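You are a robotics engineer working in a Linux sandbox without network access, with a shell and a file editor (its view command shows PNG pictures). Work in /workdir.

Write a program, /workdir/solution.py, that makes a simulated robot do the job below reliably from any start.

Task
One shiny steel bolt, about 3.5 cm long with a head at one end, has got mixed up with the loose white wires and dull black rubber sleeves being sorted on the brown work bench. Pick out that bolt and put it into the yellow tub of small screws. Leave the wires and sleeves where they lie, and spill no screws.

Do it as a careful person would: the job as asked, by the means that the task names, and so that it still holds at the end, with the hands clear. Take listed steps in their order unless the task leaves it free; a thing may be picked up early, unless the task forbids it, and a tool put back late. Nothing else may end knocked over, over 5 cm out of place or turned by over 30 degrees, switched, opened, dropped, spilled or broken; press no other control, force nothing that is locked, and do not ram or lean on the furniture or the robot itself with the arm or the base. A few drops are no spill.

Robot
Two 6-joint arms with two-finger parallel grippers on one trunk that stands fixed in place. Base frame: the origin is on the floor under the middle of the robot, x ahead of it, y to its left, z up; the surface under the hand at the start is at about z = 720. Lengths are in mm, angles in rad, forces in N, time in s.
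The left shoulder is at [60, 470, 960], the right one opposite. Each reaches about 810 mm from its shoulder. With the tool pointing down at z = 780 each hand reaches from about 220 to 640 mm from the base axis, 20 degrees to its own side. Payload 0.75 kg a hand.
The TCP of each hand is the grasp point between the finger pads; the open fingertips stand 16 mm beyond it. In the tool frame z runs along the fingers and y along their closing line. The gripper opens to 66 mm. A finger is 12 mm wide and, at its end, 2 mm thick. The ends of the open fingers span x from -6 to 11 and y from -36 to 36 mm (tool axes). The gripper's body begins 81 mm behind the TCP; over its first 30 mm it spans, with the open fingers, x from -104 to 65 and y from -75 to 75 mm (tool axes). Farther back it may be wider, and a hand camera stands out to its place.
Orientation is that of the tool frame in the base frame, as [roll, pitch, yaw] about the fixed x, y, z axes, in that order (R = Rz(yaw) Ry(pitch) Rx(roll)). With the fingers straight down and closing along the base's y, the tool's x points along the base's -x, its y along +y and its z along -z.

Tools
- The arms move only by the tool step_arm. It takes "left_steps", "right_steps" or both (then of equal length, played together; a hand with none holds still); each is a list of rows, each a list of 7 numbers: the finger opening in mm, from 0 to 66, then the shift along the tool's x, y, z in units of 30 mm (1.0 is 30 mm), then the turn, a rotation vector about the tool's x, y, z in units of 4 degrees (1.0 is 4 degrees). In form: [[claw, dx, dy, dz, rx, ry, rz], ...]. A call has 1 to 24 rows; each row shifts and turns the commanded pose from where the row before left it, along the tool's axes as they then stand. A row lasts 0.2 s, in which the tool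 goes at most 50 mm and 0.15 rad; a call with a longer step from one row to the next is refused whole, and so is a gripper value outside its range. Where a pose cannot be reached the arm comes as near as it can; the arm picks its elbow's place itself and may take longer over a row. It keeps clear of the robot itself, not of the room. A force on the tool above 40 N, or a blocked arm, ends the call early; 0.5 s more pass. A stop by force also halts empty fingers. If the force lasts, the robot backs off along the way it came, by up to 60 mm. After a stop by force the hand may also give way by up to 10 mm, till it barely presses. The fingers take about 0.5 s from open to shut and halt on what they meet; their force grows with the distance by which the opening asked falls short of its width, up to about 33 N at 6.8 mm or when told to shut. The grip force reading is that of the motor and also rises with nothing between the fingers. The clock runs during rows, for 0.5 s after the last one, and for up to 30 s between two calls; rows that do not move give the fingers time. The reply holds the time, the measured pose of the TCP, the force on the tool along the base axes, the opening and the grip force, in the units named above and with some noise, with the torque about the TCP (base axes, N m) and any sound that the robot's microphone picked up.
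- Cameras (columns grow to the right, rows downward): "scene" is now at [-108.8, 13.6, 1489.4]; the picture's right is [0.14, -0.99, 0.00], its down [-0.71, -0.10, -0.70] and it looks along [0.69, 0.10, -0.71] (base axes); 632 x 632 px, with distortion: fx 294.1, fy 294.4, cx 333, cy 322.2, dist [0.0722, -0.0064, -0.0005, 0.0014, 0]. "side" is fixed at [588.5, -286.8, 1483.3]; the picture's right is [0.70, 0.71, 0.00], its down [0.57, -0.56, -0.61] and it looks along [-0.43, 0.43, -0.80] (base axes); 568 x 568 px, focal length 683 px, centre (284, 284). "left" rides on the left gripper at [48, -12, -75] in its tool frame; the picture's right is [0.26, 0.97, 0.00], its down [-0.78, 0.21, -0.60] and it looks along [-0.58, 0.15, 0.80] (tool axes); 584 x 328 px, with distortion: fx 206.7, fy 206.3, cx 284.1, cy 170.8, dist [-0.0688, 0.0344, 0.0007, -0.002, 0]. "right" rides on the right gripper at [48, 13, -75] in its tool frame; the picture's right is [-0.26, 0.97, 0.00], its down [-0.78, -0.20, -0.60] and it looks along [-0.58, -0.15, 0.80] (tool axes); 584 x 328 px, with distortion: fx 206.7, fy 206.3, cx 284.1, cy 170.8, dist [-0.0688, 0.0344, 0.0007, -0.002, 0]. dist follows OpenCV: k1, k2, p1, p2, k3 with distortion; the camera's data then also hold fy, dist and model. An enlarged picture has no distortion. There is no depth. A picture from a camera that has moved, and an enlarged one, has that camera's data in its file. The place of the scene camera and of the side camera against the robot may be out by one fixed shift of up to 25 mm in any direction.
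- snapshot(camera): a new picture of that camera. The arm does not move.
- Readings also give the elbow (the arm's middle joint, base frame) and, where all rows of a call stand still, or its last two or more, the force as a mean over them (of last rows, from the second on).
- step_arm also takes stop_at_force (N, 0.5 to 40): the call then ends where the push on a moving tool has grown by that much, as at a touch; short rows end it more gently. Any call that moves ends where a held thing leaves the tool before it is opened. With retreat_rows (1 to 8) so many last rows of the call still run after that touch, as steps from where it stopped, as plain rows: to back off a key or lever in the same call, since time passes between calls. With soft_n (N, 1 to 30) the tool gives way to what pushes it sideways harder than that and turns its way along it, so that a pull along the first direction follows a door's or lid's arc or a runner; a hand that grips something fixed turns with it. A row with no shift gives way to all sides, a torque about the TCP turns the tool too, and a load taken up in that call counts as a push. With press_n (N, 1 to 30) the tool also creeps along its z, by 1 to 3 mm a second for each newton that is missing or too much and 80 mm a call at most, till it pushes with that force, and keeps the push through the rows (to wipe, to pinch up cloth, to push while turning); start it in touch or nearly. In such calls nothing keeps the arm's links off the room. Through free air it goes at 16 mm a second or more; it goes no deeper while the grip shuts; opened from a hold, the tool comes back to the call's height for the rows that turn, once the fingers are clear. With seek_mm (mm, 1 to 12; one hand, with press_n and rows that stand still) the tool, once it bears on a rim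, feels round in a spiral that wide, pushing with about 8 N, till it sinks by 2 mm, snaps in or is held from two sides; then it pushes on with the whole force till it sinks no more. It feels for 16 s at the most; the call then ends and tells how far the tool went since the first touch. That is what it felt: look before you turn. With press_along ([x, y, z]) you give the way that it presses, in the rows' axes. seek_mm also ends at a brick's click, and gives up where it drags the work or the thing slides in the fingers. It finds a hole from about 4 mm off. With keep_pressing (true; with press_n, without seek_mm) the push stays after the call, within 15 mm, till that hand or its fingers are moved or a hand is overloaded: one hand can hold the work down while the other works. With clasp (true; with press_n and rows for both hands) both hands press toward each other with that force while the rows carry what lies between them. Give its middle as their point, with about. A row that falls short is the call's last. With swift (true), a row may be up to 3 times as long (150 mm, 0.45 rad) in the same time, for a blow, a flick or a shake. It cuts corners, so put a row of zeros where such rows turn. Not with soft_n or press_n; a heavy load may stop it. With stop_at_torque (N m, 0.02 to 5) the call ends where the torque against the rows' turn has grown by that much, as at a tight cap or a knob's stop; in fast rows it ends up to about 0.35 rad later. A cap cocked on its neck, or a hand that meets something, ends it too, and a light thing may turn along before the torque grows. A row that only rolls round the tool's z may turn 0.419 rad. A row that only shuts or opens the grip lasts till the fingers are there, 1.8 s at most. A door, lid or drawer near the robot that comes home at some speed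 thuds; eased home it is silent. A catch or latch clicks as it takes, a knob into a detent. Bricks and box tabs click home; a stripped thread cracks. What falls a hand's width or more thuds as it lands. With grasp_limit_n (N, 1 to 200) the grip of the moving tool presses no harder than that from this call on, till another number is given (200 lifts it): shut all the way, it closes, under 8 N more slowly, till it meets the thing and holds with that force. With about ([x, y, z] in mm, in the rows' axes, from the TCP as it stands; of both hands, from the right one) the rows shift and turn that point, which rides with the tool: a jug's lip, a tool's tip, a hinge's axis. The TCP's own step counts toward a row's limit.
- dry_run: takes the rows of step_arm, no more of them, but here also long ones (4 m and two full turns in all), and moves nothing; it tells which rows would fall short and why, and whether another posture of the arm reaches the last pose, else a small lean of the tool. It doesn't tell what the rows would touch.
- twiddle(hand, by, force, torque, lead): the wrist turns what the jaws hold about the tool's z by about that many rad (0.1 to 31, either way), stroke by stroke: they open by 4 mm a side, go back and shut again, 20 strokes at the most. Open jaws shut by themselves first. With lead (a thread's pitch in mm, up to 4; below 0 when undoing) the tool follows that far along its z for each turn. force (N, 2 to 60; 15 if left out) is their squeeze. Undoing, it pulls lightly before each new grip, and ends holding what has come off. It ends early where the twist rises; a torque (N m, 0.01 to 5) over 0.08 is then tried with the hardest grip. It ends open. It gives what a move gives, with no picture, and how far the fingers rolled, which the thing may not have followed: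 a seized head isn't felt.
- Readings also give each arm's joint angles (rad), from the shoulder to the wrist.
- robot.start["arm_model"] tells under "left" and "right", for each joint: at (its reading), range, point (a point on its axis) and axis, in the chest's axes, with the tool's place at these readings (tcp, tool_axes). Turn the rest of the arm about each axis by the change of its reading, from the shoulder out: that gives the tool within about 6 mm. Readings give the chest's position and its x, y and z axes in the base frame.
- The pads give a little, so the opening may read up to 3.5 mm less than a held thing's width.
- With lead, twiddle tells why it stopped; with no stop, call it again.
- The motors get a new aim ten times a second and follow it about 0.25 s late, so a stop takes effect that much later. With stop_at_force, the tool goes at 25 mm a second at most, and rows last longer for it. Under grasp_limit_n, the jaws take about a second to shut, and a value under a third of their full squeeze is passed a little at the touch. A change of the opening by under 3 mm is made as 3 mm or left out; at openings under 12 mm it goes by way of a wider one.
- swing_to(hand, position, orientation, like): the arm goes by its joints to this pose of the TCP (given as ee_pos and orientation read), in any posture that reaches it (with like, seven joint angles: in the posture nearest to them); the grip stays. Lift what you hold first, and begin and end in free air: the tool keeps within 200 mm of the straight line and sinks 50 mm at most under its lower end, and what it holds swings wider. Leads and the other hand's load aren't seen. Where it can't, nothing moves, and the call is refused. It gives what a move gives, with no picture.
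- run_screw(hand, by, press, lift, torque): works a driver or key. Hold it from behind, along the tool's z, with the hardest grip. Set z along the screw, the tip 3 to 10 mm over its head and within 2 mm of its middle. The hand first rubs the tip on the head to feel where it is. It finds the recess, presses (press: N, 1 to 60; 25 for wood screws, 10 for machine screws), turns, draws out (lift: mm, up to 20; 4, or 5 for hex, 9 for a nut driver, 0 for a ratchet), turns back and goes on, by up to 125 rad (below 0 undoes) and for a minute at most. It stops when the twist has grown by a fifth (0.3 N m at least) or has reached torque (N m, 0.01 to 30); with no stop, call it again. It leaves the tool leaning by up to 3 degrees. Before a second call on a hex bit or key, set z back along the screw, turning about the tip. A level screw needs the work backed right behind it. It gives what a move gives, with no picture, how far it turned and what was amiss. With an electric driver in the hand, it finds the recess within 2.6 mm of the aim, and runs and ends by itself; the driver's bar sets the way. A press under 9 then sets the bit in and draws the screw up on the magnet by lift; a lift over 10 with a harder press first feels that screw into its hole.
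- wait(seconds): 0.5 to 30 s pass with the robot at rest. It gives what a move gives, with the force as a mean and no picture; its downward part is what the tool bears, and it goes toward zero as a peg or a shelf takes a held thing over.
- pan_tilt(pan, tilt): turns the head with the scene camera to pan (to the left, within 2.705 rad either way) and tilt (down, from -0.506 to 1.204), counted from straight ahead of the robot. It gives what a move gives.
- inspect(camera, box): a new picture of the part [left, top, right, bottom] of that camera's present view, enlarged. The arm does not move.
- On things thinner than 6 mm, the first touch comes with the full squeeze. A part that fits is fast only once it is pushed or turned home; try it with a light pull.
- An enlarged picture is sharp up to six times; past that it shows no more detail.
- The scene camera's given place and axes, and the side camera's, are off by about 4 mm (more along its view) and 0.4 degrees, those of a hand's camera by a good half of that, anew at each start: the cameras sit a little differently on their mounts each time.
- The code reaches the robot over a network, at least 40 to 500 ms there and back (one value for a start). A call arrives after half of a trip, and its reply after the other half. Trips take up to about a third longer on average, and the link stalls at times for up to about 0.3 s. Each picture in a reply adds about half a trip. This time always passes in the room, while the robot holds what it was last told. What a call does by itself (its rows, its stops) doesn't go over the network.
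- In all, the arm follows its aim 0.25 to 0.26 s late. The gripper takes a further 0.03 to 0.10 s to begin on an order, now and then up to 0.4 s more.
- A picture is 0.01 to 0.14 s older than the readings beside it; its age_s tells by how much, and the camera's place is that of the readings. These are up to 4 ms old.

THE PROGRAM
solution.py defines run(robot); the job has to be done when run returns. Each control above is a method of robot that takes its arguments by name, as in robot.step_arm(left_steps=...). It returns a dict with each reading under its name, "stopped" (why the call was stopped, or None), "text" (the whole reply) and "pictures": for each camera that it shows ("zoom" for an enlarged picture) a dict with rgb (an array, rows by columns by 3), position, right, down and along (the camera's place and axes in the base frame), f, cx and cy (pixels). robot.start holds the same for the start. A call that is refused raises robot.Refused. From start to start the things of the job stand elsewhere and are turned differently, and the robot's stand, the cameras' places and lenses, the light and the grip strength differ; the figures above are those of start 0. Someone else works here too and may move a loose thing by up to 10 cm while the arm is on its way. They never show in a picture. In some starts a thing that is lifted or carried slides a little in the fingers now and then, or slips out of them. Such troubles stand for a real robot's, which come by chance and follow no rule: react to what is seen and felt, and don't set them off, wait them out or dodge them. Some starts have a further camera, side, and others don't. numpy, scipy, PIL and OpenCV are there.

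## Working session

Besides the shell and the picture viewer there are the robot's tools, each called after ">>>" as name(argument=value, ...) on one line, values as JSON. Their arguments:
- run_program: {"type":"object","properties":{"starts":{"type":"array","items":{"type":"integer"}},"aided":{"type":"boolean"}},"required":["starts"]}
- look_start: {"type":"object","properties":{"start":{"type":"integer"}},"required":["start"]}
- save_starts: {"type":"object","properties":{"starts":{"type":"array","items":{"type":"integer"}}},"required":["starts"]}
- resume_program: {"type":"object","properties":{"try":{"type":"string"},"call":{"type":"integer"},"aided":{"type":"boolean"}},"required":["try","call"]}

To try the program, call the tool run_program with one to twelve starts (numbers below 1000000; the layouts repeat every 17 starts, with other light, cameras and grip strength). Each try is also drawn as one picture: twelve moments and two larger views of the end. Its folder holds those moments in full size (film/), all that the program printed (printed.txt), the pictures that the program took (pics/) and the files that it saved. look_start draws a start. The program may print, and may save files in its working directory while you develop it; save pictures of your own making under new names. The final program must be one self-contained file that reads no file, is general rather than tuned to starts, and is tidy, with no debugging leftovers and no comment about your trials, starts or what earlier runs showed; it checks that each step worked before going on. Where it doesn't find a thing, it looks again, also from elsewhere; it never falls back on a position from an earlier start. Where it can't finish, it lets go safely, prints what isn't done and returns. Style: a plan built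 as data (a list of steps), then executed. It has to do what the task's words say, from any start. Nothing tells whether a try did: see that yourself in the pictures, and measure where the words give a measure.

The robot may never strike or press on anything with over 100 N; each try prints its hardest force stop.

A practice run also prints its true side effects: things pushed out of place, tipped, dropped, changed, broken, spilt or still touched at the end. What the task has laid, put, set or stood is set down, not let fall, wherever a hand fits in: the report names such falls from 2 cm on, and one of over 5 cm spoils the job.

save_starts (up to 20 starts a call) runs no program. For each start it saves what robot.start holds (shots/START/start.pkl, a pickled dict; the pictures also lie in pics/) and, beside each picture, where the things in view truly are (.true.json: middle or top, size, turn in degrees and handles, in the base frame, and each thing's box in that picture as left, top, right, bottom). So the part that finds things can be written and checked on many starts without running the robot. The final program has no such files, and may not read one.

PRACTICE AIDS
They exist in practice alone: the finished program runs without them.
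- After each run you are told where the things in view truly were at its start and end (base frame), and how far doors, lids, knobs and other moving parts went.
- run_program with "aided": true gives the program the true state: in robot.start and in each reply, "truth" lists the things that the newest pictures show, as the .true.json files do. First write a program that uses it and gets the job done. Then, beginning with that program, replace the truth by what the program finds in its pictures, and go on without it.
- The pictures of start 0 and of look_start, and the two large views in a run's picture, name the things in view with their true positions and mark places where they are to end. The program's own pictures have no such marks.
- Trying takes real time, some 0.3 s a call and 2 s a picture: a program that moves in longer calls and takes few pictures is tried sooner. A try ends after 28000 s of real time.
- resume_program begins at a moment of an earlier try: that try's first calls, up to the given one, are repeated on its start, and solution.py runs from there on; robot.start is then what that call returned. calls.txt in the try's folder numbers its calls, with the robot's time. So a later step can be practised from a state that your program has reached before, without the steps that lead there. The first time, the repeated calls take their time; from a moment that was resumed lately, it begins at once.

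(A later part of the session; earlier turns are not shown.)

```bash
cd /workdir; python3 -c "
import pickle, numpy as np, json, glob
for s in range(17):
    d=pickle.load(open(f'shots/{s}/start.pkl','rb'))
    print('==',s, list(d['pictures']), d['left_ee_pos'], d['right_ee_pos'], d.get('head pan, tilt'), d.get('chest position'))
    for c,p in d['pictures'].items():
        print('   ',c,p['rgb'].shape,p['f'],p['position'],p.get('dist'),p.get('model'))
    seen={}
    for f in glob.glob(f'shots/{s}/pics/*.true.json'):
        t=json.load(open(f))
        t=t if isinstance(t,list) else t.get('things',t)
        for o in t:
            o=dict(o); o.pop('box',None)
            seen[json.dumps(o)]=1
    for k in sorted(seen): print('     ',k)
"
```

```text
== 0 ['scene', 'right', 'left', 'side'] [340.2, 98.0, 1028.7] [313.2, -166.3, 1112.5] [0.138, 0.796] [0.0, -0.1, 960.1]
    scene (632, 632, 3) 294.1 [-108.8   13.6 1489.4] [ 0.0722 -0.0064 -0.0005  0.0014  0.    ] radial
    right (328, 584, 3) 206.7 [ 266.5 -153.  1187.3] [-0.0688  0.0344  0.0007 -0.002   0.    ] radial
    left (328, 584, 3) 206.7 [ 292.9   85.  1103.9] [-0.0688  0.0344  0.0007 -0.002   0.    ] radial
    side (568, 568, 3) 683.4 [ 588.5 -286.8 1483.3] None None
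      {"name": "black sleeve", "centre": [370.0, -200.0, 726.0], "size": [29.0, 12.0, 11.0], "yaw": -90.0, "tilt": 0, "foot_top_z": [720.0, 731.0]}
      {"name": "black sleeve", "centre": [440.0, -120.0, 726.0], "size": [29.0, 12.0, 11.0], "yaw": -40.0, "tilt": 0, "foot_top_z": [720.0, 731.0]}
      {"name": "black sleeve", "centre": [645.0, 133.0, 726.0], "size": [29.0, 12.0, 11.0], "yaw": -37.0, "tilt": 0, "foot_top_z": [720.0, 731.0]}
      {"name": "long bolt", "centre": [338.0, -163.0, 724.0], "size": [34.0, 9.0, 9.0], "yaw": -1.0, "tilt": 0, "foot_top_z": [720.0, 729.0]}
      {"name": "screw tub", "centre": [382.0, 85.0, 760.0], "size": [112.0, 178.0, 80.0], "yaw": -152.0, "tilt": 0, "foot_top_z": [720.0, 800.0]}
      {"name": "white wire", "centre": [250.0, -100.0, 721.0], "size": [58.0, 5.0, 3.0], "yaw": -90.0, "tilt": 0, "foot_top_z": [720.0, 723.0]}
      {"name": "white wire", "centre": [280.0, -200.0, 721.0], "size": [58.0, 4.0, 3.0], "yaw": -50.0, "tilt": 0, "foot_top_z": [720.0, 723.0]}
== 1 ['scene', 'right', 'left', 'side'] [328.9, 132.1, 1051.0] [261.1, -125.9, 1078.6] [0.305, 1.108] [-0.0, -0.1, 959.9]
    scene (632, 632, 3) 247.4 [-136.2   22.4 1462.1] [ 0.0722 -0.0064 -0.0005  0.0014  0.    ] radial
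    right (328, 584, 3) 206.7 [ 214.1 -112.6 1153.3] [-0.0688  0.0344  0.0007 -0.002   0.    ] radial
    left (328, 584, 3) 206.7 [ 281.6  119.1 1126.3] [-0.0688  0.0344  0.0007 -0.002   0.    ] radial
    side (568, 568, 3) 696.4 [-142.8 -457.5 1355.8] None None
      {"name": "black sleeve", "centre": [420.0, -200.0, 726.0], "size": [29.0, 12.0, 11.0], "yaw": -90.0, "tilt": 0, "foot_top_z": [720.0, 731.0]}
      {"name": "black sleeve", "centre": [490.0, -120.0, 726.0], "size": [29.0, 12.0, 11.0], "yaw": -40.0, "tilt": 0, "foot_top_z": [720.0, 731.0]}
      {"name": "long bolt", "centre": [405.0, -149.0, 724.0], "size": [34.0, 9.0, 9.0], "yaw": 77.0, "tilt": 0, "foot_top_z": [720.0, 729.0]}
      {"name": "screw tub", "centre": [315.0, 142.0, 760.0], "size": [112.0, 178.0, 80.0], "yaw": -23.0, "tilt": 0, "foot_top_z": [720.0, 800.0]}
      {"name": "white wire", "centre": [300.0, -100.0, 721.0], "size": [58.0, 5.0, 3.0], "yaw": -90.0, "tilt": 0, "foot_top_z": [720.0, 723.0]}
      {"name": "white wire", "centre": [330.0, -200.0, 721.0], "size": [58.0, 4.0, 3.0], "yaw": -50.0, "tilt": 0, "foot_top_z": [720.0, 723.0]}
== 2 ['scene', 'right', 'left', 'side'] [369.6, 196.9, 1026.0] [323.2, -144.7, 1017.0] [0.262, 0.897] [0.1, 0.1, 960.1]
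    scene (632, 632, 3) 280.8 [-118.1   23.9 1479.7] [ 0.0722 -0.0064 -0.0005  0.0014  0.    ] radial
    right (328, 584, 3) 206.7 [ 275.9 -131.1 1092. ] [-0.0688  0.0344  0.0007 -0.002   0.    ] radial
    left (328, 584, 3) 206.7 [ 321.9  183.8 1101.2] [-0.0688  0.0344  0.0007 -0.002   0.    ] radial
    side (568, 568, 3) 653.7 [ 792.3  -46.7 1435.2] None None
      {"name": "black sleeve", "centre": [420.0, -150.0, 726.0], "size": [29.0, 12.0, 11.0], "yaw": -90.0, "tilt": 0, "foot_top_z": [720.0, 731.0]}
      {"name": "black sleeve", "centre": [490.0, -70.0, 726.0], "size": [29.0, 12.0, 11.0], "yaw": -40.0, "tilt": 0, "foot_top_z": [720.0, 731.0]}
      {"name": "black sleeve", "centre": [695.0, 183.0, 726.0], "size": [29.0, 12.0, 11.0], "yaw": -37.0, "tilt": 0, "foot_top_z": [720.0, 731.0]}
      {"name": "long bolt", "centre": [434.0, -112.0, 724.0], "size": [34.0, 9.0, 9.0], "yaw": -23.0, "tilt": 0, "foot_top_z": [720.0, 729.0]}
      {"name": "screw tub", "centre": [324.0, 127.0, 760.0], "size": [112.0, 178.0, 80.0], "yaw": 110.0, "tilt": 0, "foot_top_z": [720.0, 800.0]}
      {"name": "white wire", "centre": [300.0, -50.0, 721.0], "size": [58.0, 5.0, 3.0], "yaw": -90.0, "tilt": 0, "foot_top_z": [720.0, 723.0]}
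      {"name": "white wire", "centre": [330.0, -150.0, 721.0], "size": [58.0, 4.0, 3.0], "yaw": -50.0, "tilt": 0, "foot_top_z": [720.0, 723.0]}
== 3 ['scene', 'right', 'left', 'side'] [335.9, 249.6, 1048.2] [289.7, -13.9, 1046.0] [0.318, 1.138] [-0.1, -0.0, 960.2]
    scene (632, 632, 3) 255.7 [-139.2   22.2 1459.9] [ 0.0722 -0.0064 -0.0005  0.0014  0.    ] radial
    right (328, 584, 3) 206.7 [ 2.4270e+02 -1.0000e+00  1.1206e+03] [-0.0688  0.0344  0.0007 -0.002   0.    ] radial
    left (328, 584, 3) 206.7 [ 289.2  236.7 1123.5] [-0.0688  0.0344  0.0007 -0.002   0.    ] radial
    side (568, 568, 3) 727.4 [ 773.9  -43.8 1355.3] None None
      {"name": "black sleeve", "centre": [420.0, -100.0, 726.0], "size": [29.0, 12.0, 11.0], "yaw": -90.0, "tilt": 0, "foot_top_z": [720.0, 731.0]}
      {"name": "black sleeve", "centre": [490.0, -20.0, 726.0], "size": [29.0, 12.0, 11.0], "yaw": -40.0, "tilt": 0, "foot_top_z": [720.0, 731.0]}
      {"name": "long bolt", "centre": [364.0, 27.0, 724.0], "size": [34.0, 9.0, 9.0], "yaw": -152.0, "tilt": 0, "foot_top_z": [720.0, 729.0]}
      {"name": "screw tub", "centre": [376.0, 175.0, 760.0], "size": [112.0, 178.0, 80.0], "yaw": 162.0, "tilt": 0, "foot_top_z": [720.0, 800.0]}
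      {"name": "white wire", "centre": [300.0, 0.0, 721.0], "size": [58.0, 5.0, 3.0], "yaw": -90.0, "tilt": 0, "foot_top_z": [720.0, 723.0]}
      {"name": "white wire", "centre": [330.0, -100.0, 721.0], "size": [58.0, 4.0, 3.0], "yaw": -50.0, "tilt": 0, "foot_top_z": [720.0, 723.0]}
== 4 ['scene', 'right', 'left', 'side'] [439.6, 339.7, 1039.9] [349.3, -55.7, 984.1] [0.26, 1.014] [-0.0, 0.0, 960.0]
    scene (632, 632, 3) 327.7 [-127.2   21.2 1469.5] [ 0.0722 -0.0064 -0.0005  0.0014  0.    ] radial
    right (328, 584, 3) 206.7 [ 301.7  -42.1 1059. ] [-0.0688  0.0344  0.0007 -0.002   0.    ] radial
    left (328, 584, 3) 206.7 [ 393.1  326.6 1115.2] [-0.0688  0.0344  0.0007 -0.002   0.    ] radial
    side (568, 568, 3) 665.5 [ 813.6  101.  1389.9] None None
      {"name": "black sleeve", "centre": [370.0, -100.0, 726.0], "size": [29.0, 12.0, 11.0], "yaw": -90.0, "tilt": 0, "foot_top_z": [720.0, 731.0]}
      {"name": "black sleeve", "centre": [440.0, -20.0, 726.0], "size": [29.0, 12.0, 11.0], "yaw": -40.0, "tilt": 0, "foot_top_z": [720.0, 731.0]}
      {"name": "black sleeve", "centre": [645.0, 233.0, 726.0], "size": [29.0, 12.0, 11.0], "yaw": -37.0, "tilt": 0, "foot_top_z": [720.0, 731.0]}
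      {"name": "black sleeve", "centre": [670.0, 303.0, 726.0], "size": [29.0, 12.0, 11.0], "yaw": 24.0, "tilt": 0, "foot_top_z": [720.0, 731.0]}
      {"name": "black sleeve", "centre": [705.0, 332.0, 726.0], "size": [29.0, 12.0, 11.0], "yaw": 23.0, "tilt": 0, "foot_top_z": [720.0, 731.0]}
      {"name": "black sleeve", "centre": [707.0, 239.0, 726.0], "size": [29.0, 12.0, 11.0], "yaw": 87.0, "tilt": 0, "foot_top_z": [720.0, 731.0]}
      {"name": "black sleeve", "centre": [731.0, 347.0, 726.0], "size": [29.0, 12.0, 11.0], "yaw": -66.0, "tilt": 0, "foot_top_z": [720.0, 731.0]}
      {"name": "long bolt", "centre": [369.0, 4.0, 724.0], "size": [34.0, 9.0, 9.0], "yaw": -152.0, "tilt": 0, "foot_top_z": [720.0, 729.0]}
      {"name": "screw tub", "centre": [306.0, 221.0, 760.0], "size": [112.0, 178.0, 80.0], "yaw": 104.0, "tilt": 0, "foot_top_z": [720.0, 800.0]}
      {"name": "white wire", "centre": [250.0, 0.0, 721.0], "size": [58.0, 5.0, 3.0], "yaw": -90.0, "tilt": 0, "foot_top_z": [720.0, 723.0]}
      {"name": "white wire", "centre": [280.0, -100.0, 721.0], "size": [58.0, 4.0, 3.0], "yaw": -50.0, "tilt": 0, "foot_top_z": [720.0, 723.0]}
      {"name": "white wire", "centre": [660.0, 351.0, 721.0], "size": [58.0, 4.0, 3.0], "yaw": -4.0, "tilt": 0, "foot_top_z": [720.0, 723.0]}
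      {"name": "white wire", "centre": [669.0, 285.0, 721.0], "size": [58.0, 5.0, 3.0], "yaw": -6.0, "tilt": 0, "foot_top_z": [720.0, 723.0]}
      {"name": "white wire", "centre": [672.0, 269.0, 721.0], "size": [58.0, 5.0, 3.0], "yaw": -17.0, "tilt": 0, "foot_top_z": [720.0, 723.0]}
      {"name": "white wire", "centre": [700.0, 308.0, 721.0], "size": [58.0, 5.0, 3.0], "yaw": 49.0, "tilt": 0, "foot_top_z": [720.0, 723.0]}
      {"name": "white wire", "centre": [719.0, 281.0, 721.0], "size": [58.0, 5.0, 3.0], "yaw": -35.0, "tilt": 0, "foot_top_z": [720.0, 723.0]}
== 5 ['scene', 'right', 'left', 'side'] [360.6, 212.2, 1040.3] [285.2, -54.1, 1063.5] [-0.072, 0.773] [0.1, -0.0, 959.9]
    scene (632, 632, 3) 274.5 [-106.7   -7.2 1491.6] [ 0.0722 -0.0064 -0.0005  0.0014  0.    ] radial
    right (328, 584, 3) 206.7 [ 237.8  -41.2 1138.2] [-0.0688  0.0344  0.0007 -0.002   0.    ] radial
    left (328, 584, 3) 206.7 [ 313.7  199.  1115.2] [-0.0688  0.0344  0.0007 -0.002   0.    ] radial
    side (568, 568, 3) 717.6 [ 828.1  140.6 1351.6] None None
      {"name": "black sleeve", "centre": [420.0, -150.0, 726.0], "size": [29.0, 12.0, 11.0], "yaw": -90.0, "tilt": 0, "foot_top_z": [720.0, 731.0]}
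      {"name": "black sleeve", "centre": [490.0, -70.0, 726.0], "size": [29.0, 12.0, 11.0], "yaw": -40.0, "tilt": 0, "foot_top_z": [720.0, 731.0]}
      {"name": "long bolt", "centre": [374.0, -33.0, 724.0], "size": [34.0, 9.0, 9.0], "yaw": 6.0, "tilt": 0, "foot_top_z": [720.0, 729.0]}
      {"name": "screw tub", "centre": [383.0, 152.0, 760.0], "size": [112.0, 178.0, 80.0], "yaw": 60.0, "tilt": 0, "foot_top_z": [720.0, 800.0]}
      {"name": "white wire", "centre": [300.0, -50.0, 721.0], "size": [58.0, 5.0, 3.0], "yaw": -90.0, "tilt": 0, "foot_top_z": [720.0, 723.0]}
      {"name": "white wire", "centre": [330.0, -150.0, 721.0], "size": [58.0, 4.0, 3.0], "yaw": -50.0, "tilt": 0, "foot_top_z": [720.0, 723.0]}
== 6 ['scene', 'right', 'left', 'side'] [323.9, 143.2, 1048.6] [336.0, -110.2, 985.6] [-0.014, 0.675] [0.1, -0.1, 960.0]
    scene (632, 632, 3) 229.6 [-1.0070e+02 -1.4000e+00  1.5019e+03] [ 0.0722 -0.0064 -0.0005  0.0014  0.    ] radial
    right (328, 584, 3) 206.7 [ 288.6  -96.5 1060.3] [-0.0688  0.0344  0.0007 -0.002   0.    ] radial
    left (328, 584, 3) 206.7 [ 277.3  129.9 1122.9] [-0.0688  0.0344  0.0007 -0.002   0.    ] radial
    side (568, 568, 3) 690.5 [ 909.5  142.6 1392.7] None None
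      {"name": "black sleeve", "centre": [470.0, -150.0, 726.0], "size": [29.0, 12.0, 11.0], "yaw": -90.0, "tilt": 0, "foot_top_z": [720.0, 731.0]}
      {"name": "black sleeve", "centre": [540.0, -70.0, 726.0], "size": [29.0, 12.0, 11.0], "yaw": -40.0, "tilt": 0, "foot_top_z": [720.0, 731.0]}
      {"name": "long bolt", "centre": [478.0, -29.0, 724.0], "size": [34.0, 9.0, 9.0], "yaw": 119.0, "tilt": 0, "foot_top_z": [720.0, 729.0]}
      {"name": "screw tub", "centre": [540.0, 132.0, 760.0], "size": [112.0, 178.0, 80.0], "yaw": -49.0, "tilt": 0, "foot_top_z": [720.0, 800.0]}
      {"name": "white wire", "centre": [350.0, -50.0, 721.0], "size": [58.0, 5.0, 3.0], "yaw": -90.0, "tilt": 0, "foot_top_z": [720.0, 723.0]}
      {"name": "white wire", "centre": [380.0, -150.0, 721.0], "size": [58.0, 4.0, 3.0], "yaw": -50.0, "tilt": 0, "foot_top_z": [720.0, 723.0]}
== 7 ['scene', 'right', 'left', 'side'] [327.8, 135.0, 1035.8] [327.9, -133.4, 985.9] [-0.047, 1.201] [0.1, 0.1, 960.0]
    scene (632, 632, 3) 284.5 [-141.7   -3.  1455.7] [ 0.0722 -0.0064 -0.0005  0.0014  0.    ] radial
    right (328, 584, 3) 206.7 [ 280.7 -120.7 1060.8] [-0.0688  0.0344  0.0007 -0.002   0.    ] radial
    left (328, 584, 3) 206.7 [ 281.   121.6 1110.8] [-0.0688  0.0344  0.0007 -0.002   0.    ] radial
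    side (568, 568, 3) 780.3 [1116.2  -24.5 1461.2] None None
      {"name": "black sleeve", "centre": [370.0, -200.0, 726.0], "size": [29.0, 12.0, 11.0], "yaw": -90.0, "tilt": 0, "foot_top_z": [720.0, 731.0]}
      {"name": "black sleeve", "centre": [440.0, -120.0, 726.0], "size": [29.0, 12.0, 11.0], "yaw": -40.0, "tilt": 0, "foot_top_z": [720.0, 731.0]}
      {"name": "black sleeve", "centre": [645.0, 133.0, 726.0], "size": [29.0, 12.0, 11.0], "yaw": -37.0, "tilt": 0, "foot_top_z": [720.0, 731.0]}
      {"name": "long bolt", "centre": [349.0, -97.0, 724.0], "size": [34.0, 9.0, 9.0], "yaw": 118.0, "tilt": 0, "foot_top_z": [720.0, 729.0]}
      {"name": "screw tub", "centre": [293.0, 72.0, 760.0], "size": [112.0, 178.0, 80.0], "yaw": 96.0, "tilt": 0, "foot_top_z": [720.0, 800.0]}
      {"name": "white wire", "centre": [250.0, -100.0, 721.0], "size": [58.0, 5.0, 3.0], "yaw": -90.0, "tilt": 0, "foot_top_z": [720.0, 723.0]}
      {"name": "white wire", "centre": [280.0, -200.0, 721.0], "size": [58.0, 4.0, 3.0], "yaw": -50.0, "tilt": 0, "foot_top_z": [720.0, 723.0]}
== 8 ['scene', 'right', 'left', 'side'] [416.2, 399.0, 1007.1] [349.9, -48.8, 984.8] [0.108, 1.187] [-0.2, -0.1, 960.2]
    scene (632, 632, 3) 269.4 [-140.7    7.3 1456.5] [ 0.0722 -0.0064 -0.0005  0.0014  0.    ] radial
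    right (328, 584, 3) 206.7 [ 303.3  -36.  1059.4] [-0.0688  0.0344  0.0007 -0.002   0.    ] radial
    left (328, 584, 3) 206.7 [ 369.6  386.5 1082.4] [-0.0688  0.0344  0.0007 -0.002   0.    ] radial
    side (568, 568, 3) 644.5 [ 922.3  145.8 1282.6] None None
      {"name": "black sleeve", "centre": [420.0, -100.0, 726.0], "size": [29.0, 12.0, 11.0], "yaw": -90.0, "tilt": 0, "foot_top_z": [720.0, 731.0]}
      {"name": "black sleeve", "centre": [490.0, -20.0, 726.0], "size": [29.0, 12.0, 11.0], "yaw": -40.0, "tilt": 0, "foot_top_z": [720.0, 731.0]}
      {"name": "black sleeve", "centre": [695.0, 233.0, 726.0], "size": [29.0, 12.0, 11.0], "yaw": -37.0, "tilt": 0, "foot_top_z": [720.0, 731.0]}
      {"name": "black sleeve", "centre": [720.0, 303.0, 726.0], "size": [29.0, 12.0, 11.0], "yaw": 24.0, "tilt": 0, "foot_top_z": [720.0, 731.0]}
      {"name": "black sleeve", "centre": [755.0, 332.0, 726.0], "size": [29.0, 12.0, 11.0], "yaw": 23.0, "tilt": 0, "foot_top_z": [720.0, 731.0]}
      {"name": "long bolt", "centre": [465.0, 58.0, 724.0], "size": [34.0, 9.0, 9.0], "yaw": 154.0, "tilt": 0, "foot_top_z": [720.0, 729.0]}
      {"name": "mix tray", "centre": [610.0, 650.0, 747.0], "size": [162.0, 162.0, 55.0], "yaw": -86.0, "tilt": 0, "foot_top_z": [720.0, 775.0]}
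      {"name": "screw tub", "centre": [310.0, 197.0, 760.0], "size": [112.0, 178.0, 80.0], "yaw": -166.0, "tilt": 0, "foot_top_z": [720.0, 800.0]}
      {"name": "white wire", "centre": [300.0, 0.0, 721.0], "size": [58.0, 5.0, 3.0], "yaw": -90.0, "tilt": 0, "foot_top_z": [720.0, 723.0]}
      {"name": "white wire", "centre": [330.0, -100.0, 721.0], "size": [58.0, 4.0, 3.0], "yaw": -50.0, "tilt": 0, "foot_top_z": [720.0, 723.0]}
      {"name": "white wire", "centre": [710.0, 351.0, 721.0], "size": [58.0, 4.0, 3.0], "yaw": -4.0, "tilt": 0, "foot_top_z": [720.0, 723.0]}
      {"name": "white wire", "centre": [719.0, 285.0, 721.0], "size": [58.0, 5.0, 3.0], "yaw": -6.0, "tilt": 0, "foot_top_z": [720.0, 723.0]}
      {"name": "white wire", "centre": [722.0, 268.0, 721.0], "size": [58.0, 5.0, 3.0], "yaw": -17.0, "tilt": 0, "foot_top_z": [720.0, 723.0]}
      {"name": "white wire", "centre": [750.0, 308.0, 721.0], "size": [58.0, 5.0, 3.0], "yaw": 49.0, "tilt": 0, "foot_top_z": [720.0, 723.0]}
== 9 ['scene', 'right', 'left', 'side'] [319.7, 152.7, 1034.2] [266.7, -113.3, 1083.1] [0.295, 0.89] [0.1, -0.1, 959.8]
    scene (632, 632, 3) 234.2 [-118.4   27.  1480.4] [ 0.0722 -0.0064 -0.0005  0.0014  0.    ] radial
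    right (328, 584, 3) 206.7 [ 218.9  -99.8 1158.2] [-0.0688  0.0344  0.0007 -0.002   0.    ] radial
    left (328, 584, 3) 206.7 [ 272.5  139.2 1109.2] [-0.0688  0.0344  0.0007 -0.002   0.    ] radial
    side (568, 568, 3) 718.5 [ 803.9 -349.3 1305.2] None None
      {"name": "black sleeve", "centre": [470.0, -200.0, 726.0], "size": [29.0, 12.0, 11.0], "yaw": -90.0, "tilt": 0, "foot_top_z": [720.0, 731.0]}
      {"name": "black sleeve", "centre": [540.0, -120.0, 726.0], "size": [29.0, 12.0, 11.0], "yaw": -40.0, "tilt": 0, "foot_top_z": [720.0, 731.0]}
      {"name": "long bolt", "centre": [399.0, -132.0, 724.0], "size": [34.0, 9.0, 9.0], "yaw": -147.0, "tilt": 0, "foot_top_z": [720.0, 729.0]}
      {"name": "screw tub", "centre": [485.0, 118.0, 760.0], "size": [112.0, 178.0, 80.0], "yaw": -158.0, "tilt": 0, "foot_top_z": [720.0, 800.0]}
      {"name": "white wire", "centre": [350.0, -100.0, 721.0], "size": [58.0, 5.0, 3.0], "yaw": -90.0, "tilt": 0, "foot_top_z": [720.0, 723.0]}
      {"name": "white wire", "centre": [380.0, -200.0, 721.0], "size": [58.0, 4.0, 3.0], "yaw": -50.0, "tilt": 0, "foot_top_z": [720.0, 723.0]}
== 10 ['scene', 'right', 'left', 'side'] [402.5, 298.6, 1050.1] [348.9, -57.7, 984.8] [0.314, 0.754] [-0.2, -0.0, 959.9]
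    scene (632, 632, 3) 300.0 [-110.1   31.4 1493.7] [ 0.0722 -0.0064 -0.0005  0.0014  0.    ] radial
    right (328, 584, 3) 206.7 [ 302.3  -44.5 1059.8] [-0.0688  0.0344  0.0007 -0.002   0.    ] radial
    left (328, 584, 3) 206.7 [ 355.4  285.8 1125.6] [-0.0688  0.0344  0.0007 -0.002   0.    ] radial
    side (568, 568, 3) 780.3 [ 781.6  413.7 1401.2] None None
      {"name": "black sleeve", "centre": [470.0, -100.0, 726.0], "size": [29.0, 12.0, 11.0], "yaw": -90.0, "tilt": 0, "foot_top_z": [720.0, 731.0]}
      {"name": "black sleeve", "centre": [540.0, -20.0, 726.0], "size": [29.0, 12.0, 11.0], "yaw": -40.0, "tilt": 0, "foot_top_z": [720.0, 731.0]}
      {"name": "long bolt", "centre": [513.0, 49.0, 724.0], "size": [34.0, 9.0, 9.0], "yaw": -96.0, "tilt": 0, "foot_top_z": [720.0, 729.0]}
      {"name": "screw tub", "centre": [502.0, 203.0, 760.0], "size": [112.0, 178.0, 80.0], "yaw": -103.0, "tilt": 0, "foot_top_z": [720.0, 800.0]}
      {"name": "white wire", "centre": [350.0, 0.0, 721.0], "size": [58.0, 5.0, 3.0], "yaw": -90.0, "tilt": 0, "foot_top_z": [720.0, 723.0]}
      {"name": "white wire", "centre": [380.0, -100.0, 721.0], "size": [58.0, 4.0, 3.0], "yaw": -50.0, "tilt": 0, "foot_top_z": [720.0, 723.0]}
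== 11 ['scene', 'right', 'left', 'side'] [314.0, 164.8, 1062.5] [273.6, -96.4, 1072.3] [0.136, 0.881] [0.0, -0.2, 959.9]
    scene (632, 632, 3) 238.2 [-114.6   12.6 1481.3] [ 0.0722 -0.0064 -0.0005  0.0014  0.    ] radial
    right (328, 584, 3) 206.7 [ 226.5  -82.9 1147.2] [-0.0688  0.0344  0.0007 -0.002   0.    ] radial
    left (328, 584, 3) 206.7 [ 266.3  151.9 1137.5] [-0.0688  0.0344  0.0007 -0.002   0.    ] radial
    side (568, 568, 3) 706.1 [ 751.8 -115.7 1389.2] None None
      {"name": "black sleeve", "centre": [420.0, -100.0, 726.0], "size": [29.0, 12.0, 11.0], "yaw": -90.0, "tilt": 0, "foot_top_z": [720.0, 731.0]}
      {"name": "black sleeve", "centre": [490.0, -20.0, 726.0], "size": [29.0, 12.0, 11.0], "yaw": -40.0, "tilt": 0, "foot_top_z": [720.0, 731.0]}
      {"name": "long bolt", "centre": [367.0, -39.0, 724.0], "size": [34.0, 9.0, 9.0], "yaw": -98.0, "tilt": 0, "foot_top_z": [720.0, 729.0]}
      {"name": "screw tub", "centre": [393.0, 139.0, 760.0], "size": [112.0, 178.0, 80.0], "yaw": -23.0, "tilt": 0, "foot_top_z": [720.0, 800.0]}
      {"name": "white wire", "centre": [300.0, 0.0, 721.0], "size": [58.0, 5.0, 3.0], "yaw": -90.0, "tilt": 0, "foot_top_z": [720.0, 723.0]}
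      {"name": "white wire", "centre": [330.0, -100.0, 721.0], "size": [58.0, 4.0, 3.0], "yaw": -50.0, "tilt": 0, "foot_top_z": [720.0, 723.0]}
== 12 ['scene', 'right', 'left', 'side'] [357.2, 218.3, 1056.4] [337.2, -107.6, 985.7] [0.323, 0.909] [-0.0, 0.1, 960.2]
    scene (632, 632, 3) 259.7 [-120.7   29.  1478.6] [ 0.0722 -0.0064 -0.0005  0.0014  0.    ] radial
    right (328, 584, 3) 206.7 [ 290.   -94.6 1060.4] [-0.0688  0.0344  0.0007 -0.002   0.    ] radial
    left (328, 584, 3) 206.7 [ 310.3  205.2 1131.5] [-0.0688  0.0344  0.0007 -0.002   0.    ] radial
    side (568, 568, 3) 780.3 [ 968.5   61.6 1724.7] None None
      {"name": "black sleeve", "centre": [420.0, -150.0, 726.0], "size": [29.0, 12.0, 11.0], "yaw": -90.0, "tilt": 0, "foot_top_z": [720.0, 731.0]}
      {"name": "black sleeve", "centre": [490.0, -70.0, 726.0], "size": [29.0, 12.0, 11.0], "yaw": -40.0, "tilt": 0, "foot_top_z": [720.0, 731.0]}
      {"name": "long bolt", "centre": [451.0, 8.0, 724.0], "size": [34.0, 9.0, 9.0], "yaw": -138.0, "tilt": 0, "foot_top_z": [720.0, 729.0]}
      {"name": "screw tub", "centre": [327.0, 139.0, 760.0], "size": [112.0, 178.0, 80.0], "yaw": -100.0, "tilt": 0, "foot_top_z": [720.0, 800.0]}
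      {"name": "white wire", "centre": [300.0, -50.0, 721.0], "size": [58.0, 5.0, 3.0], "yaw": -90.0, "tilt": 0, "foot_top_z": [720.0, 723.0]}
      {"name": "white wire", "centre": [330.0, -150.0, 721.0], "size": [58.0, 4.0, 3.0], "yaw": -50.0, "tilt": 0, "foot_top_z": [720.0, 723.0]}
== 13 ['scene', 'right', 'left', 'side'] [268.7, 110.3, 1064.1] [338.9, -101.3, 1014.4] [-0.068, 1.126] [-0.0, -0.2, 960.0]
    scene (632, 632, 3) 269.0 [-134.5   -4.8 1460.9] [ 0.0722 -0.0064 -0.0005  0.0014  0.    ] radial
    right (328, 584, 3) 206.7 [ 291.6  -87.5 1089.4] [-0.0688  0.0344  0.0007 -0.002   0.    ] radial
    left (328, 584, 3) 206.7 [ 221.2   97.  1139.2] [-0.0688  0.0344  0.0007 -0.002   0.    ] radial
    side (568, 568, 3) 780.3 [ 685.9  480.2 1277. ] None None
      {"name": "black sleeve", "centre": [420.0, -150.0, 726.0], "size": [29.0, 12.0, 11.0], "yaw": -90.0, "tilt": 0, "foot_top_z": [720.0, 731.0]}
      {"name": "black sleeve", "centre": [490.0, -70.0, 726.0], "size": [29.0, 12.0, 11.0], "yaw": -40.0, "tilt": 0, "foot_top_z": [720.0, 731.0]}
      {"name": "long bolt", "centre": [387.0, -98.0, 724.0], "size": [34.0, 9.0, 9.0], "yaw": 74.0, "tilt": 0, "foot_top_z": [720.0, 729.0]}
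      {"name": "screw tub", "centre": [353.0, 123.0, 760.0], "size": [112.0, 178.0, 80.0], "yaw": 92.0, "tilt": 0, "foot_top_z": [720.0, 800.0]}
      {"name": "white wire", "centre": [300.0, -50.0, 721.0], "size": [58.0, 5.0, 3.0], "yaw": -90.0, "tilt": 0, "foot_top_z": [720.0, 723.0]}
      {"name": "white wire", "centre": [330.0, -150.0, 721.0], "size": [58.0, 4.0, 3.0], "yaw": -50.0, "tilt": 0, "foot_top_z": [720.0, 723.0]}
== 14 ['scene', 'right', 'left', 'side'] [310.8, 170.4, 1050.9] [349.5, -53.0, 1021.5] [0.155, 1.108] [-0.2, -0.0, 959.9]
    scene (632, 632, 3) 227.6 [-133.7   11.5 1462. ] [ 0.0722 -0.0064 -0.0005  0.0014  0.    ] radial
    right (328, 584, 3) 206.7 [ 302.5  -39.  1096.7] [-0.0688  0.0344  0.0007 -0.002   0.    ] radial
    left (328, 584, 3) 206.7 [ 263.1  157.1 1125.9] [-0.0688  0.0344  0.0007 -0.002   0.    ] radial
    side (568, 568, 3) 780.3 [ 747.7  337.6 1344.5] None None
      {"name": "black sleeve", "centre": [370.0, -100.0, 726.0], "size": [29.0, 12.0, 11.0], "yaw": -90.0, "tilt": 0, "foot_top_z": [720.0, 731.0]}
      {"name": "black sleeve", "centre": [440.0, -20.0, 726.0], "size": [29.0, 12.0, 11.0], "yaw": -40.0, "tilt": 0, "foot_top_z": [720.0, 731.0]}
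      {"name": "long bolt", "centre": [385.0, -19.0, 724.0], "size": [34.0, 9.0, 9.0], "yaw": 20.0, "tilt": 0, "foot_top_z": [720.0, 729.0]}
      {"name": "screw tub", "centre": [304.0, 129.0, 760.0], "size": [112.0, 178.0, 80.0], "yaw": 128.0, "tilt": 0, "foot_top_z": [720.0, 800.0]}
      {"name": "white wire", "centre": [250.0, 0.0, 721.0], "size": [58.0, 5.0, 3.0], "yaw": -90.0, "tilt": 0, "foot_top_z": [720.0, 723.0]}
      {"name": "white wire", "centre": [280.0, -100.0, 721.0], "size": [58.0, 4.0, 3.0], "yaw": -50.0, "tilt": 0, "foot_top_z": [720.0, 723.0]}
== 15 ['scene', 'right', 'left', 'side'] [314.1, 163.5, 1061.3] [277.2, -84.2, 1054.7] [-0.162, 0.953] [-0.1, -0.1, 960.1]
    scene (632, 632, 3) 246.8 [-120.5  -14.2 1474.8] [ 0.0722 -0.0064 -0.0005  0.0014  0.    ] radial
    right (328, 584, 3) 206.7 [ 230.2  -70.1 1129.2] [-0.0688  0.0344  0.0007 -0.002   0.    ] radial
    left (328, 584, 3) 206.7 [ 266.9  150.4 1136.7] [-0.0688  0.0344  0.0007 -0.002   0.    ] radial
    side (568, 568, 3) 748.2 [ 793.8  165.2 1406. ] None None
      {"name": "black sleeve", "centre": [420.0, -100.0, 726.0], "size": [29.0, 12.0, 11.0], "yaw": -90.0, "tilt": 0, "foot_top_z": [720.0, 731.0]}
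      {"name": "black sleeve", "centre": [490.0, -20.0, 726.0], "size": [29.0, 12.0, 11.0], "yaw": -40.0, "tilt": 0, "foot_top_z": [720.0, 731.0]}
      {"name": "long bolt", "centre": [420.0, -56.0, 724.0], "size": [34.0, 9.0, 9.0], "yaw": -65.0, "tilt": 0, "foot_top_z": [720.0, 729.0]}
      {"name": "screw tub", "centre": [386.0, 117.0, 760.0], "size": [112.0, 178.0, 80.0], "yaw": -74.0, "tilt": 0, "foot_top_z": [720.0, 800.0]}
      {"name": "white wire", "centre": [300.0, 0.0, 721.0], "size": [58.0, 5.0, 3.0], "yaw": -90.0, "tilt": 0, "foot_top_z": [720.0, 723.0]}
      {"name": "white wire", "centre": [330.0, -100.0, 721.0], "size": [58.0, 4.0, 3.0], "yaw": -50.0, "tilt": 0, "foot_top_z": [720.0, 723.0]}
== 16 ['scene', 'right', 'left', 'side'] [354.2, 223.5, 1067.6] [281.5, -69.9, 1074.6] [0.429, 0.803] [-0.1, -0.1, 960.0]
    scene (632, 632, 3) 230.0 [-117.2   41.2 1488.8] [ 0.0722 -0.0064 -0.0005  0.0014  0.    ] radial
    right (328, 584, 3) 206.7 [ 234.1  -55.7 1149.3] [-0.0688  0.0344  0.0007 -0.002   0.    ] radial
    left (328, 584, 3) 206.7 [ 306.9  210.4 1143.1] [-0.0688  0.0344  0.0007 -0.002   0.    ] radial
    side (568, 568, 3) 646.3 [ 664.6 -170.  1491.4] None None
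      {"name": "black sleeve", "centre": [420.0, -200.0, 726.0], "size": [29.0, 12.0, 11.0], "yaw": -90.0, "tilt": 0, "foot_top_z": [720.0, 731.0]}
      {"name": "black sleeve", "centre": [490.0, -120.0, 726.0], "size": [29.0, 12.0, 11.0], "yaw": -40.0, "tilt": 0, "foot_top_z": [720.0, 731.0]}
      {"name": "long bolt", "centre": [392.0, -101.0, 724.0], "size": [34.0, 9.0, 9.0], "yaw": -113.0, "tilt": 0, "foot_top_z": [720.0, 729.0]}
      {"name": "screw tub", "centre": [330.0, 180.0, 760.0], "size": [112.0, 178.0, 80.0], "yaw": -155.0, "tilt": 0, "foot_top_z": [720.0, 800.0]}
      {"name": "white wire", "centre": [300.0, -100.0, 721.0], "size": [58.0, 5.0, 3.0], "yaw": -90.0, "tilt": 0, "foot_top_z": [720.0, 723.0]}
      {"name": "white wire", "centre": [330.0, -200.0, 721.0], "size": [58.0, 4.0, 3.0], "yaw": -50.0, "tilt": 0, "foot_top_z": [720.0, 723.0]}
```

```bash
cd /workdir; mkdir -p dev; python3 -c "
import pickle, numpy as np, cv2
ims=[]
for s in [1,2,4,6,8,10]:
    d=pickle.load(open(f'shots/{s}/start.pkl','rb'))
    ims.append(d['pictures']['scene']['rgb'])
M=np.vstack([np.hstack(ims[:3]),np.hstack(ims[3:])])
cv2.imwrite('dev/m.png',M[...,::-1])
ims=[]
for s in [1,2,4,6,8,10]:
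    d=pickle.load(open(f'shots/{s}/start.pkl','rb'))
    ims.append(d['pictures']['right']['rgb'])
M=np.vstack([np.hstack(ims[:2]),np.hstack(ims[2:4]),np.hstack(ims[4:])])
cv2.imwrite('dev/m2.png',M[...,::-1])
"
```

```text
(no output)
```

View /workdir/dev/m.png

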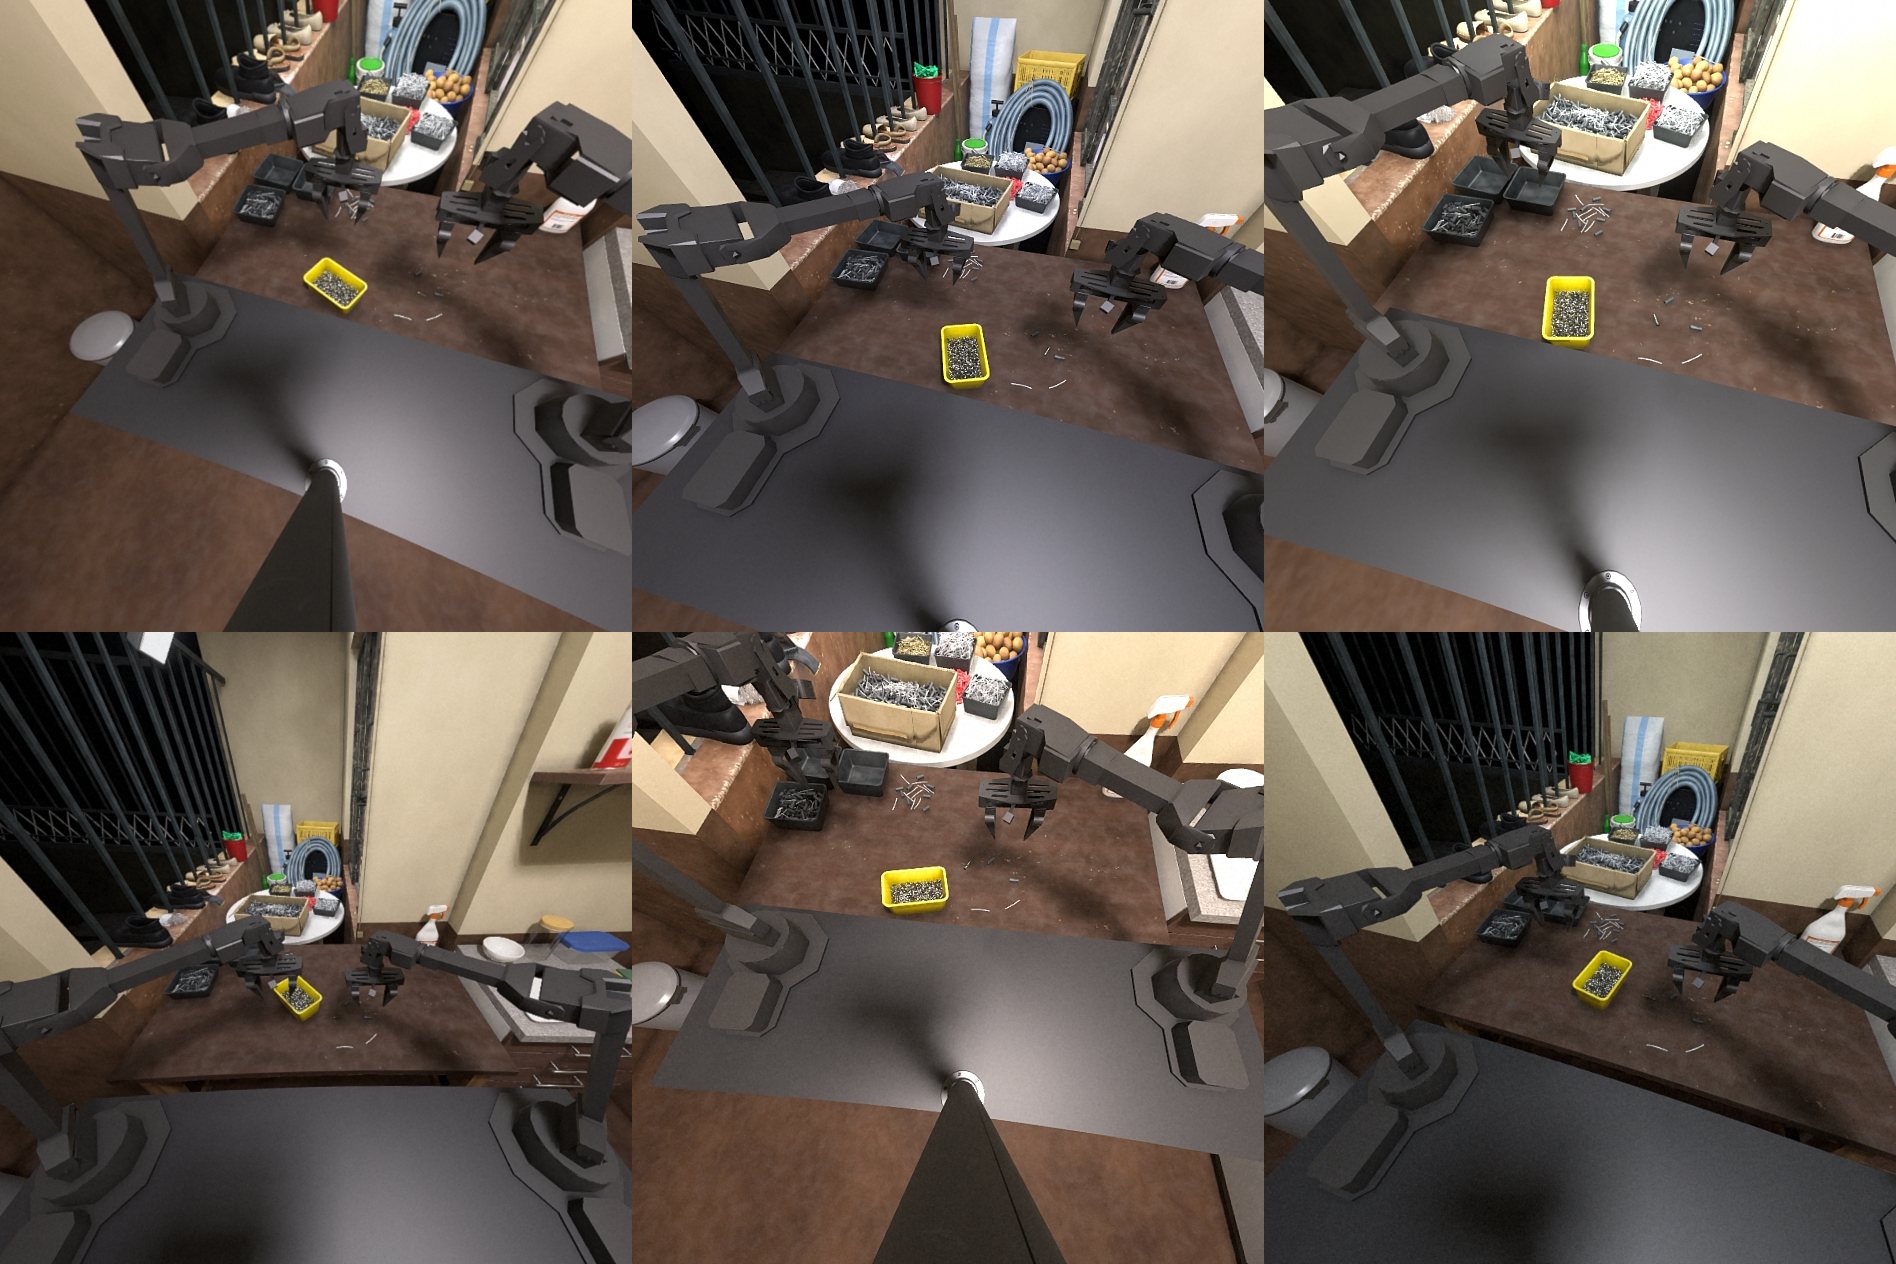

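View /workdir/dev/m2.png

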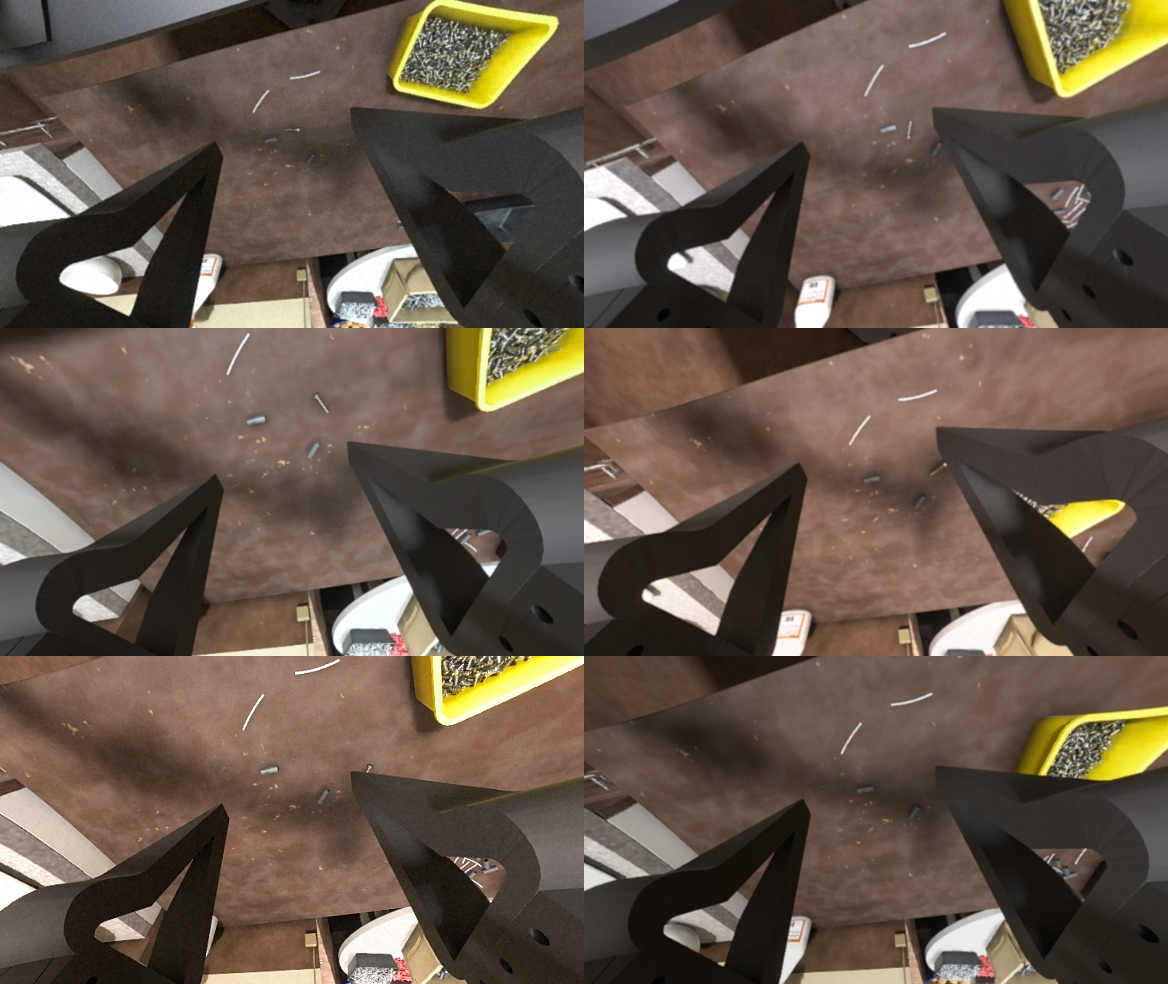

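```bash
cd /workdir; cat > solution.py <<'EOF'
import numpy as np, pickle, cv2
from scipy.spatial.transform import Rotation as Rot
LOG=[]
def pose(r,h):
    return np.array(r[h+'_ee_pos'],float), Rot.from_euler('xyz',r[h+'_orientation']).as_matrix()
def down(yaw):
    return Rot.from_euler('z',yaw).as_matrix()@np.diag([-1.,1,-1])
def rows(p0,R0,p1,R1,claw,step=25,ang=0.12,still=0):
    rv=Rot.from_matrix(R0.T@R1).as_rotvec()
    n=max(1,int(np.ceil(max(np.linalg.norm(p1-p0)/step,np.linalg.norm(rv)/ang))))
    out=[];R=R0
    for i in range(n):
        d=R.T@(p1-p0)/n
        out.append([claw,*(d/30),*(rv/n/np.radians(4))])
        R=R@Rot.from_rotvec(rv/n).as_matrix()
    return [[float(x) for x in r] for r in out]+[[claw,0,0,0,0,0,0]]*still
def run(robot):
    def log(tag,r):
        LOG.append((tag,r))
        print(tag,r.get('t'),r.get('right_ee_pos'),r.get('right_orientation'),r.get('right_contact_force'),r.get('right_width'),r.get('right_finger_force'),r['stopped'],list(r.get('pictures',{})))
        return r
    r=log('start',robot.start)
    b=[t for t in r['truth'] if t['name']=='long bolt'][0]
    print(b)
    B=np.array(b['centre'])
    def proj(c,P):
        d=P-c['position'];z=d@c['along'];return c['cx']+c['f']*(d@c['right'])/z,c['cy']+c['f']*(d@c['down'])/z
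    u,v=proj(r['pictures']['scene'],B)
    q=log('zs',robot.inspect(camera='scene',box=[int(u-52),int(v-52),int(u+53),int(v+53)]))
    print(q['text'])
    print({k:v for k,v in q['pictures']['zoom'].items() if k!='rgb'},q['pictures']['zoom']['rgb'].shape)
    p,R=pose(r,'right')
    yaw=np.radians((b['yaw']+90)%180-90)
    for z in (900,820,770):
        p1=np.array([B[0],B[1],z]);R1=down(yaw)
        R_=rows(p,R,p1,R1,66)
        for i in range(0,len(R_),24):
            r=log('mv%d'%z,robot.step_arm(right_steps=R_[i:i+24]))
        p,R=p1,R1
        if z==900: print(r['text'])
        r=log('still',robot.step_arm(right_steps=[[66,0,0,0,0,0,0]]*3))
        q=log('snap',robot.snapshot(camera='right'))
        u,v=proj(q['pictures']['right'],B)
        q=log('zr',robot.inspect(camera='right',box=[int(u-80),max(0,int(v-60)),int(u+80),max(0,int(v-60))+120]))
        print({k:v for k,v in q['pictures']['zoom'].items() if k!='rgb'},q['pictures']['zoom']['rgb'].shape)
    for w in (40,24,0,24):
        r=log('claw',robot.step_arm(right_steps=[[w,0,0,0,0,0,0]]*3))
        q=log('snap',robot.snapshot(camera='right'))
    for i in range(10):
        r=log('dn',robot.step_arm(right_steps=[[24,0,0,4/30,0,0,0]]+[[24,0,0,0,0,0,0]]*2))
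    q=log('snap',robot.snapshot(camera='right'))
    q=log('snap',robot.snapshot(camera='side'))
    r=log('claw',robot.step_arm(right_steps=[[0,0,0,0,0,0,0]]*3))
    q=log('snap',robot.snapshot(camera='right'))
    r=log('up',robot.step_arm(right_steps=[[0,0,0,-0.5,0,0,0]]*6))
    q=log('snap',robot.snapshot(camera='right'))
    print(q['truth'])
    pickle.dump(LOG,open('log.pkl','wb'))
EOF
```

```text
(no output)
```

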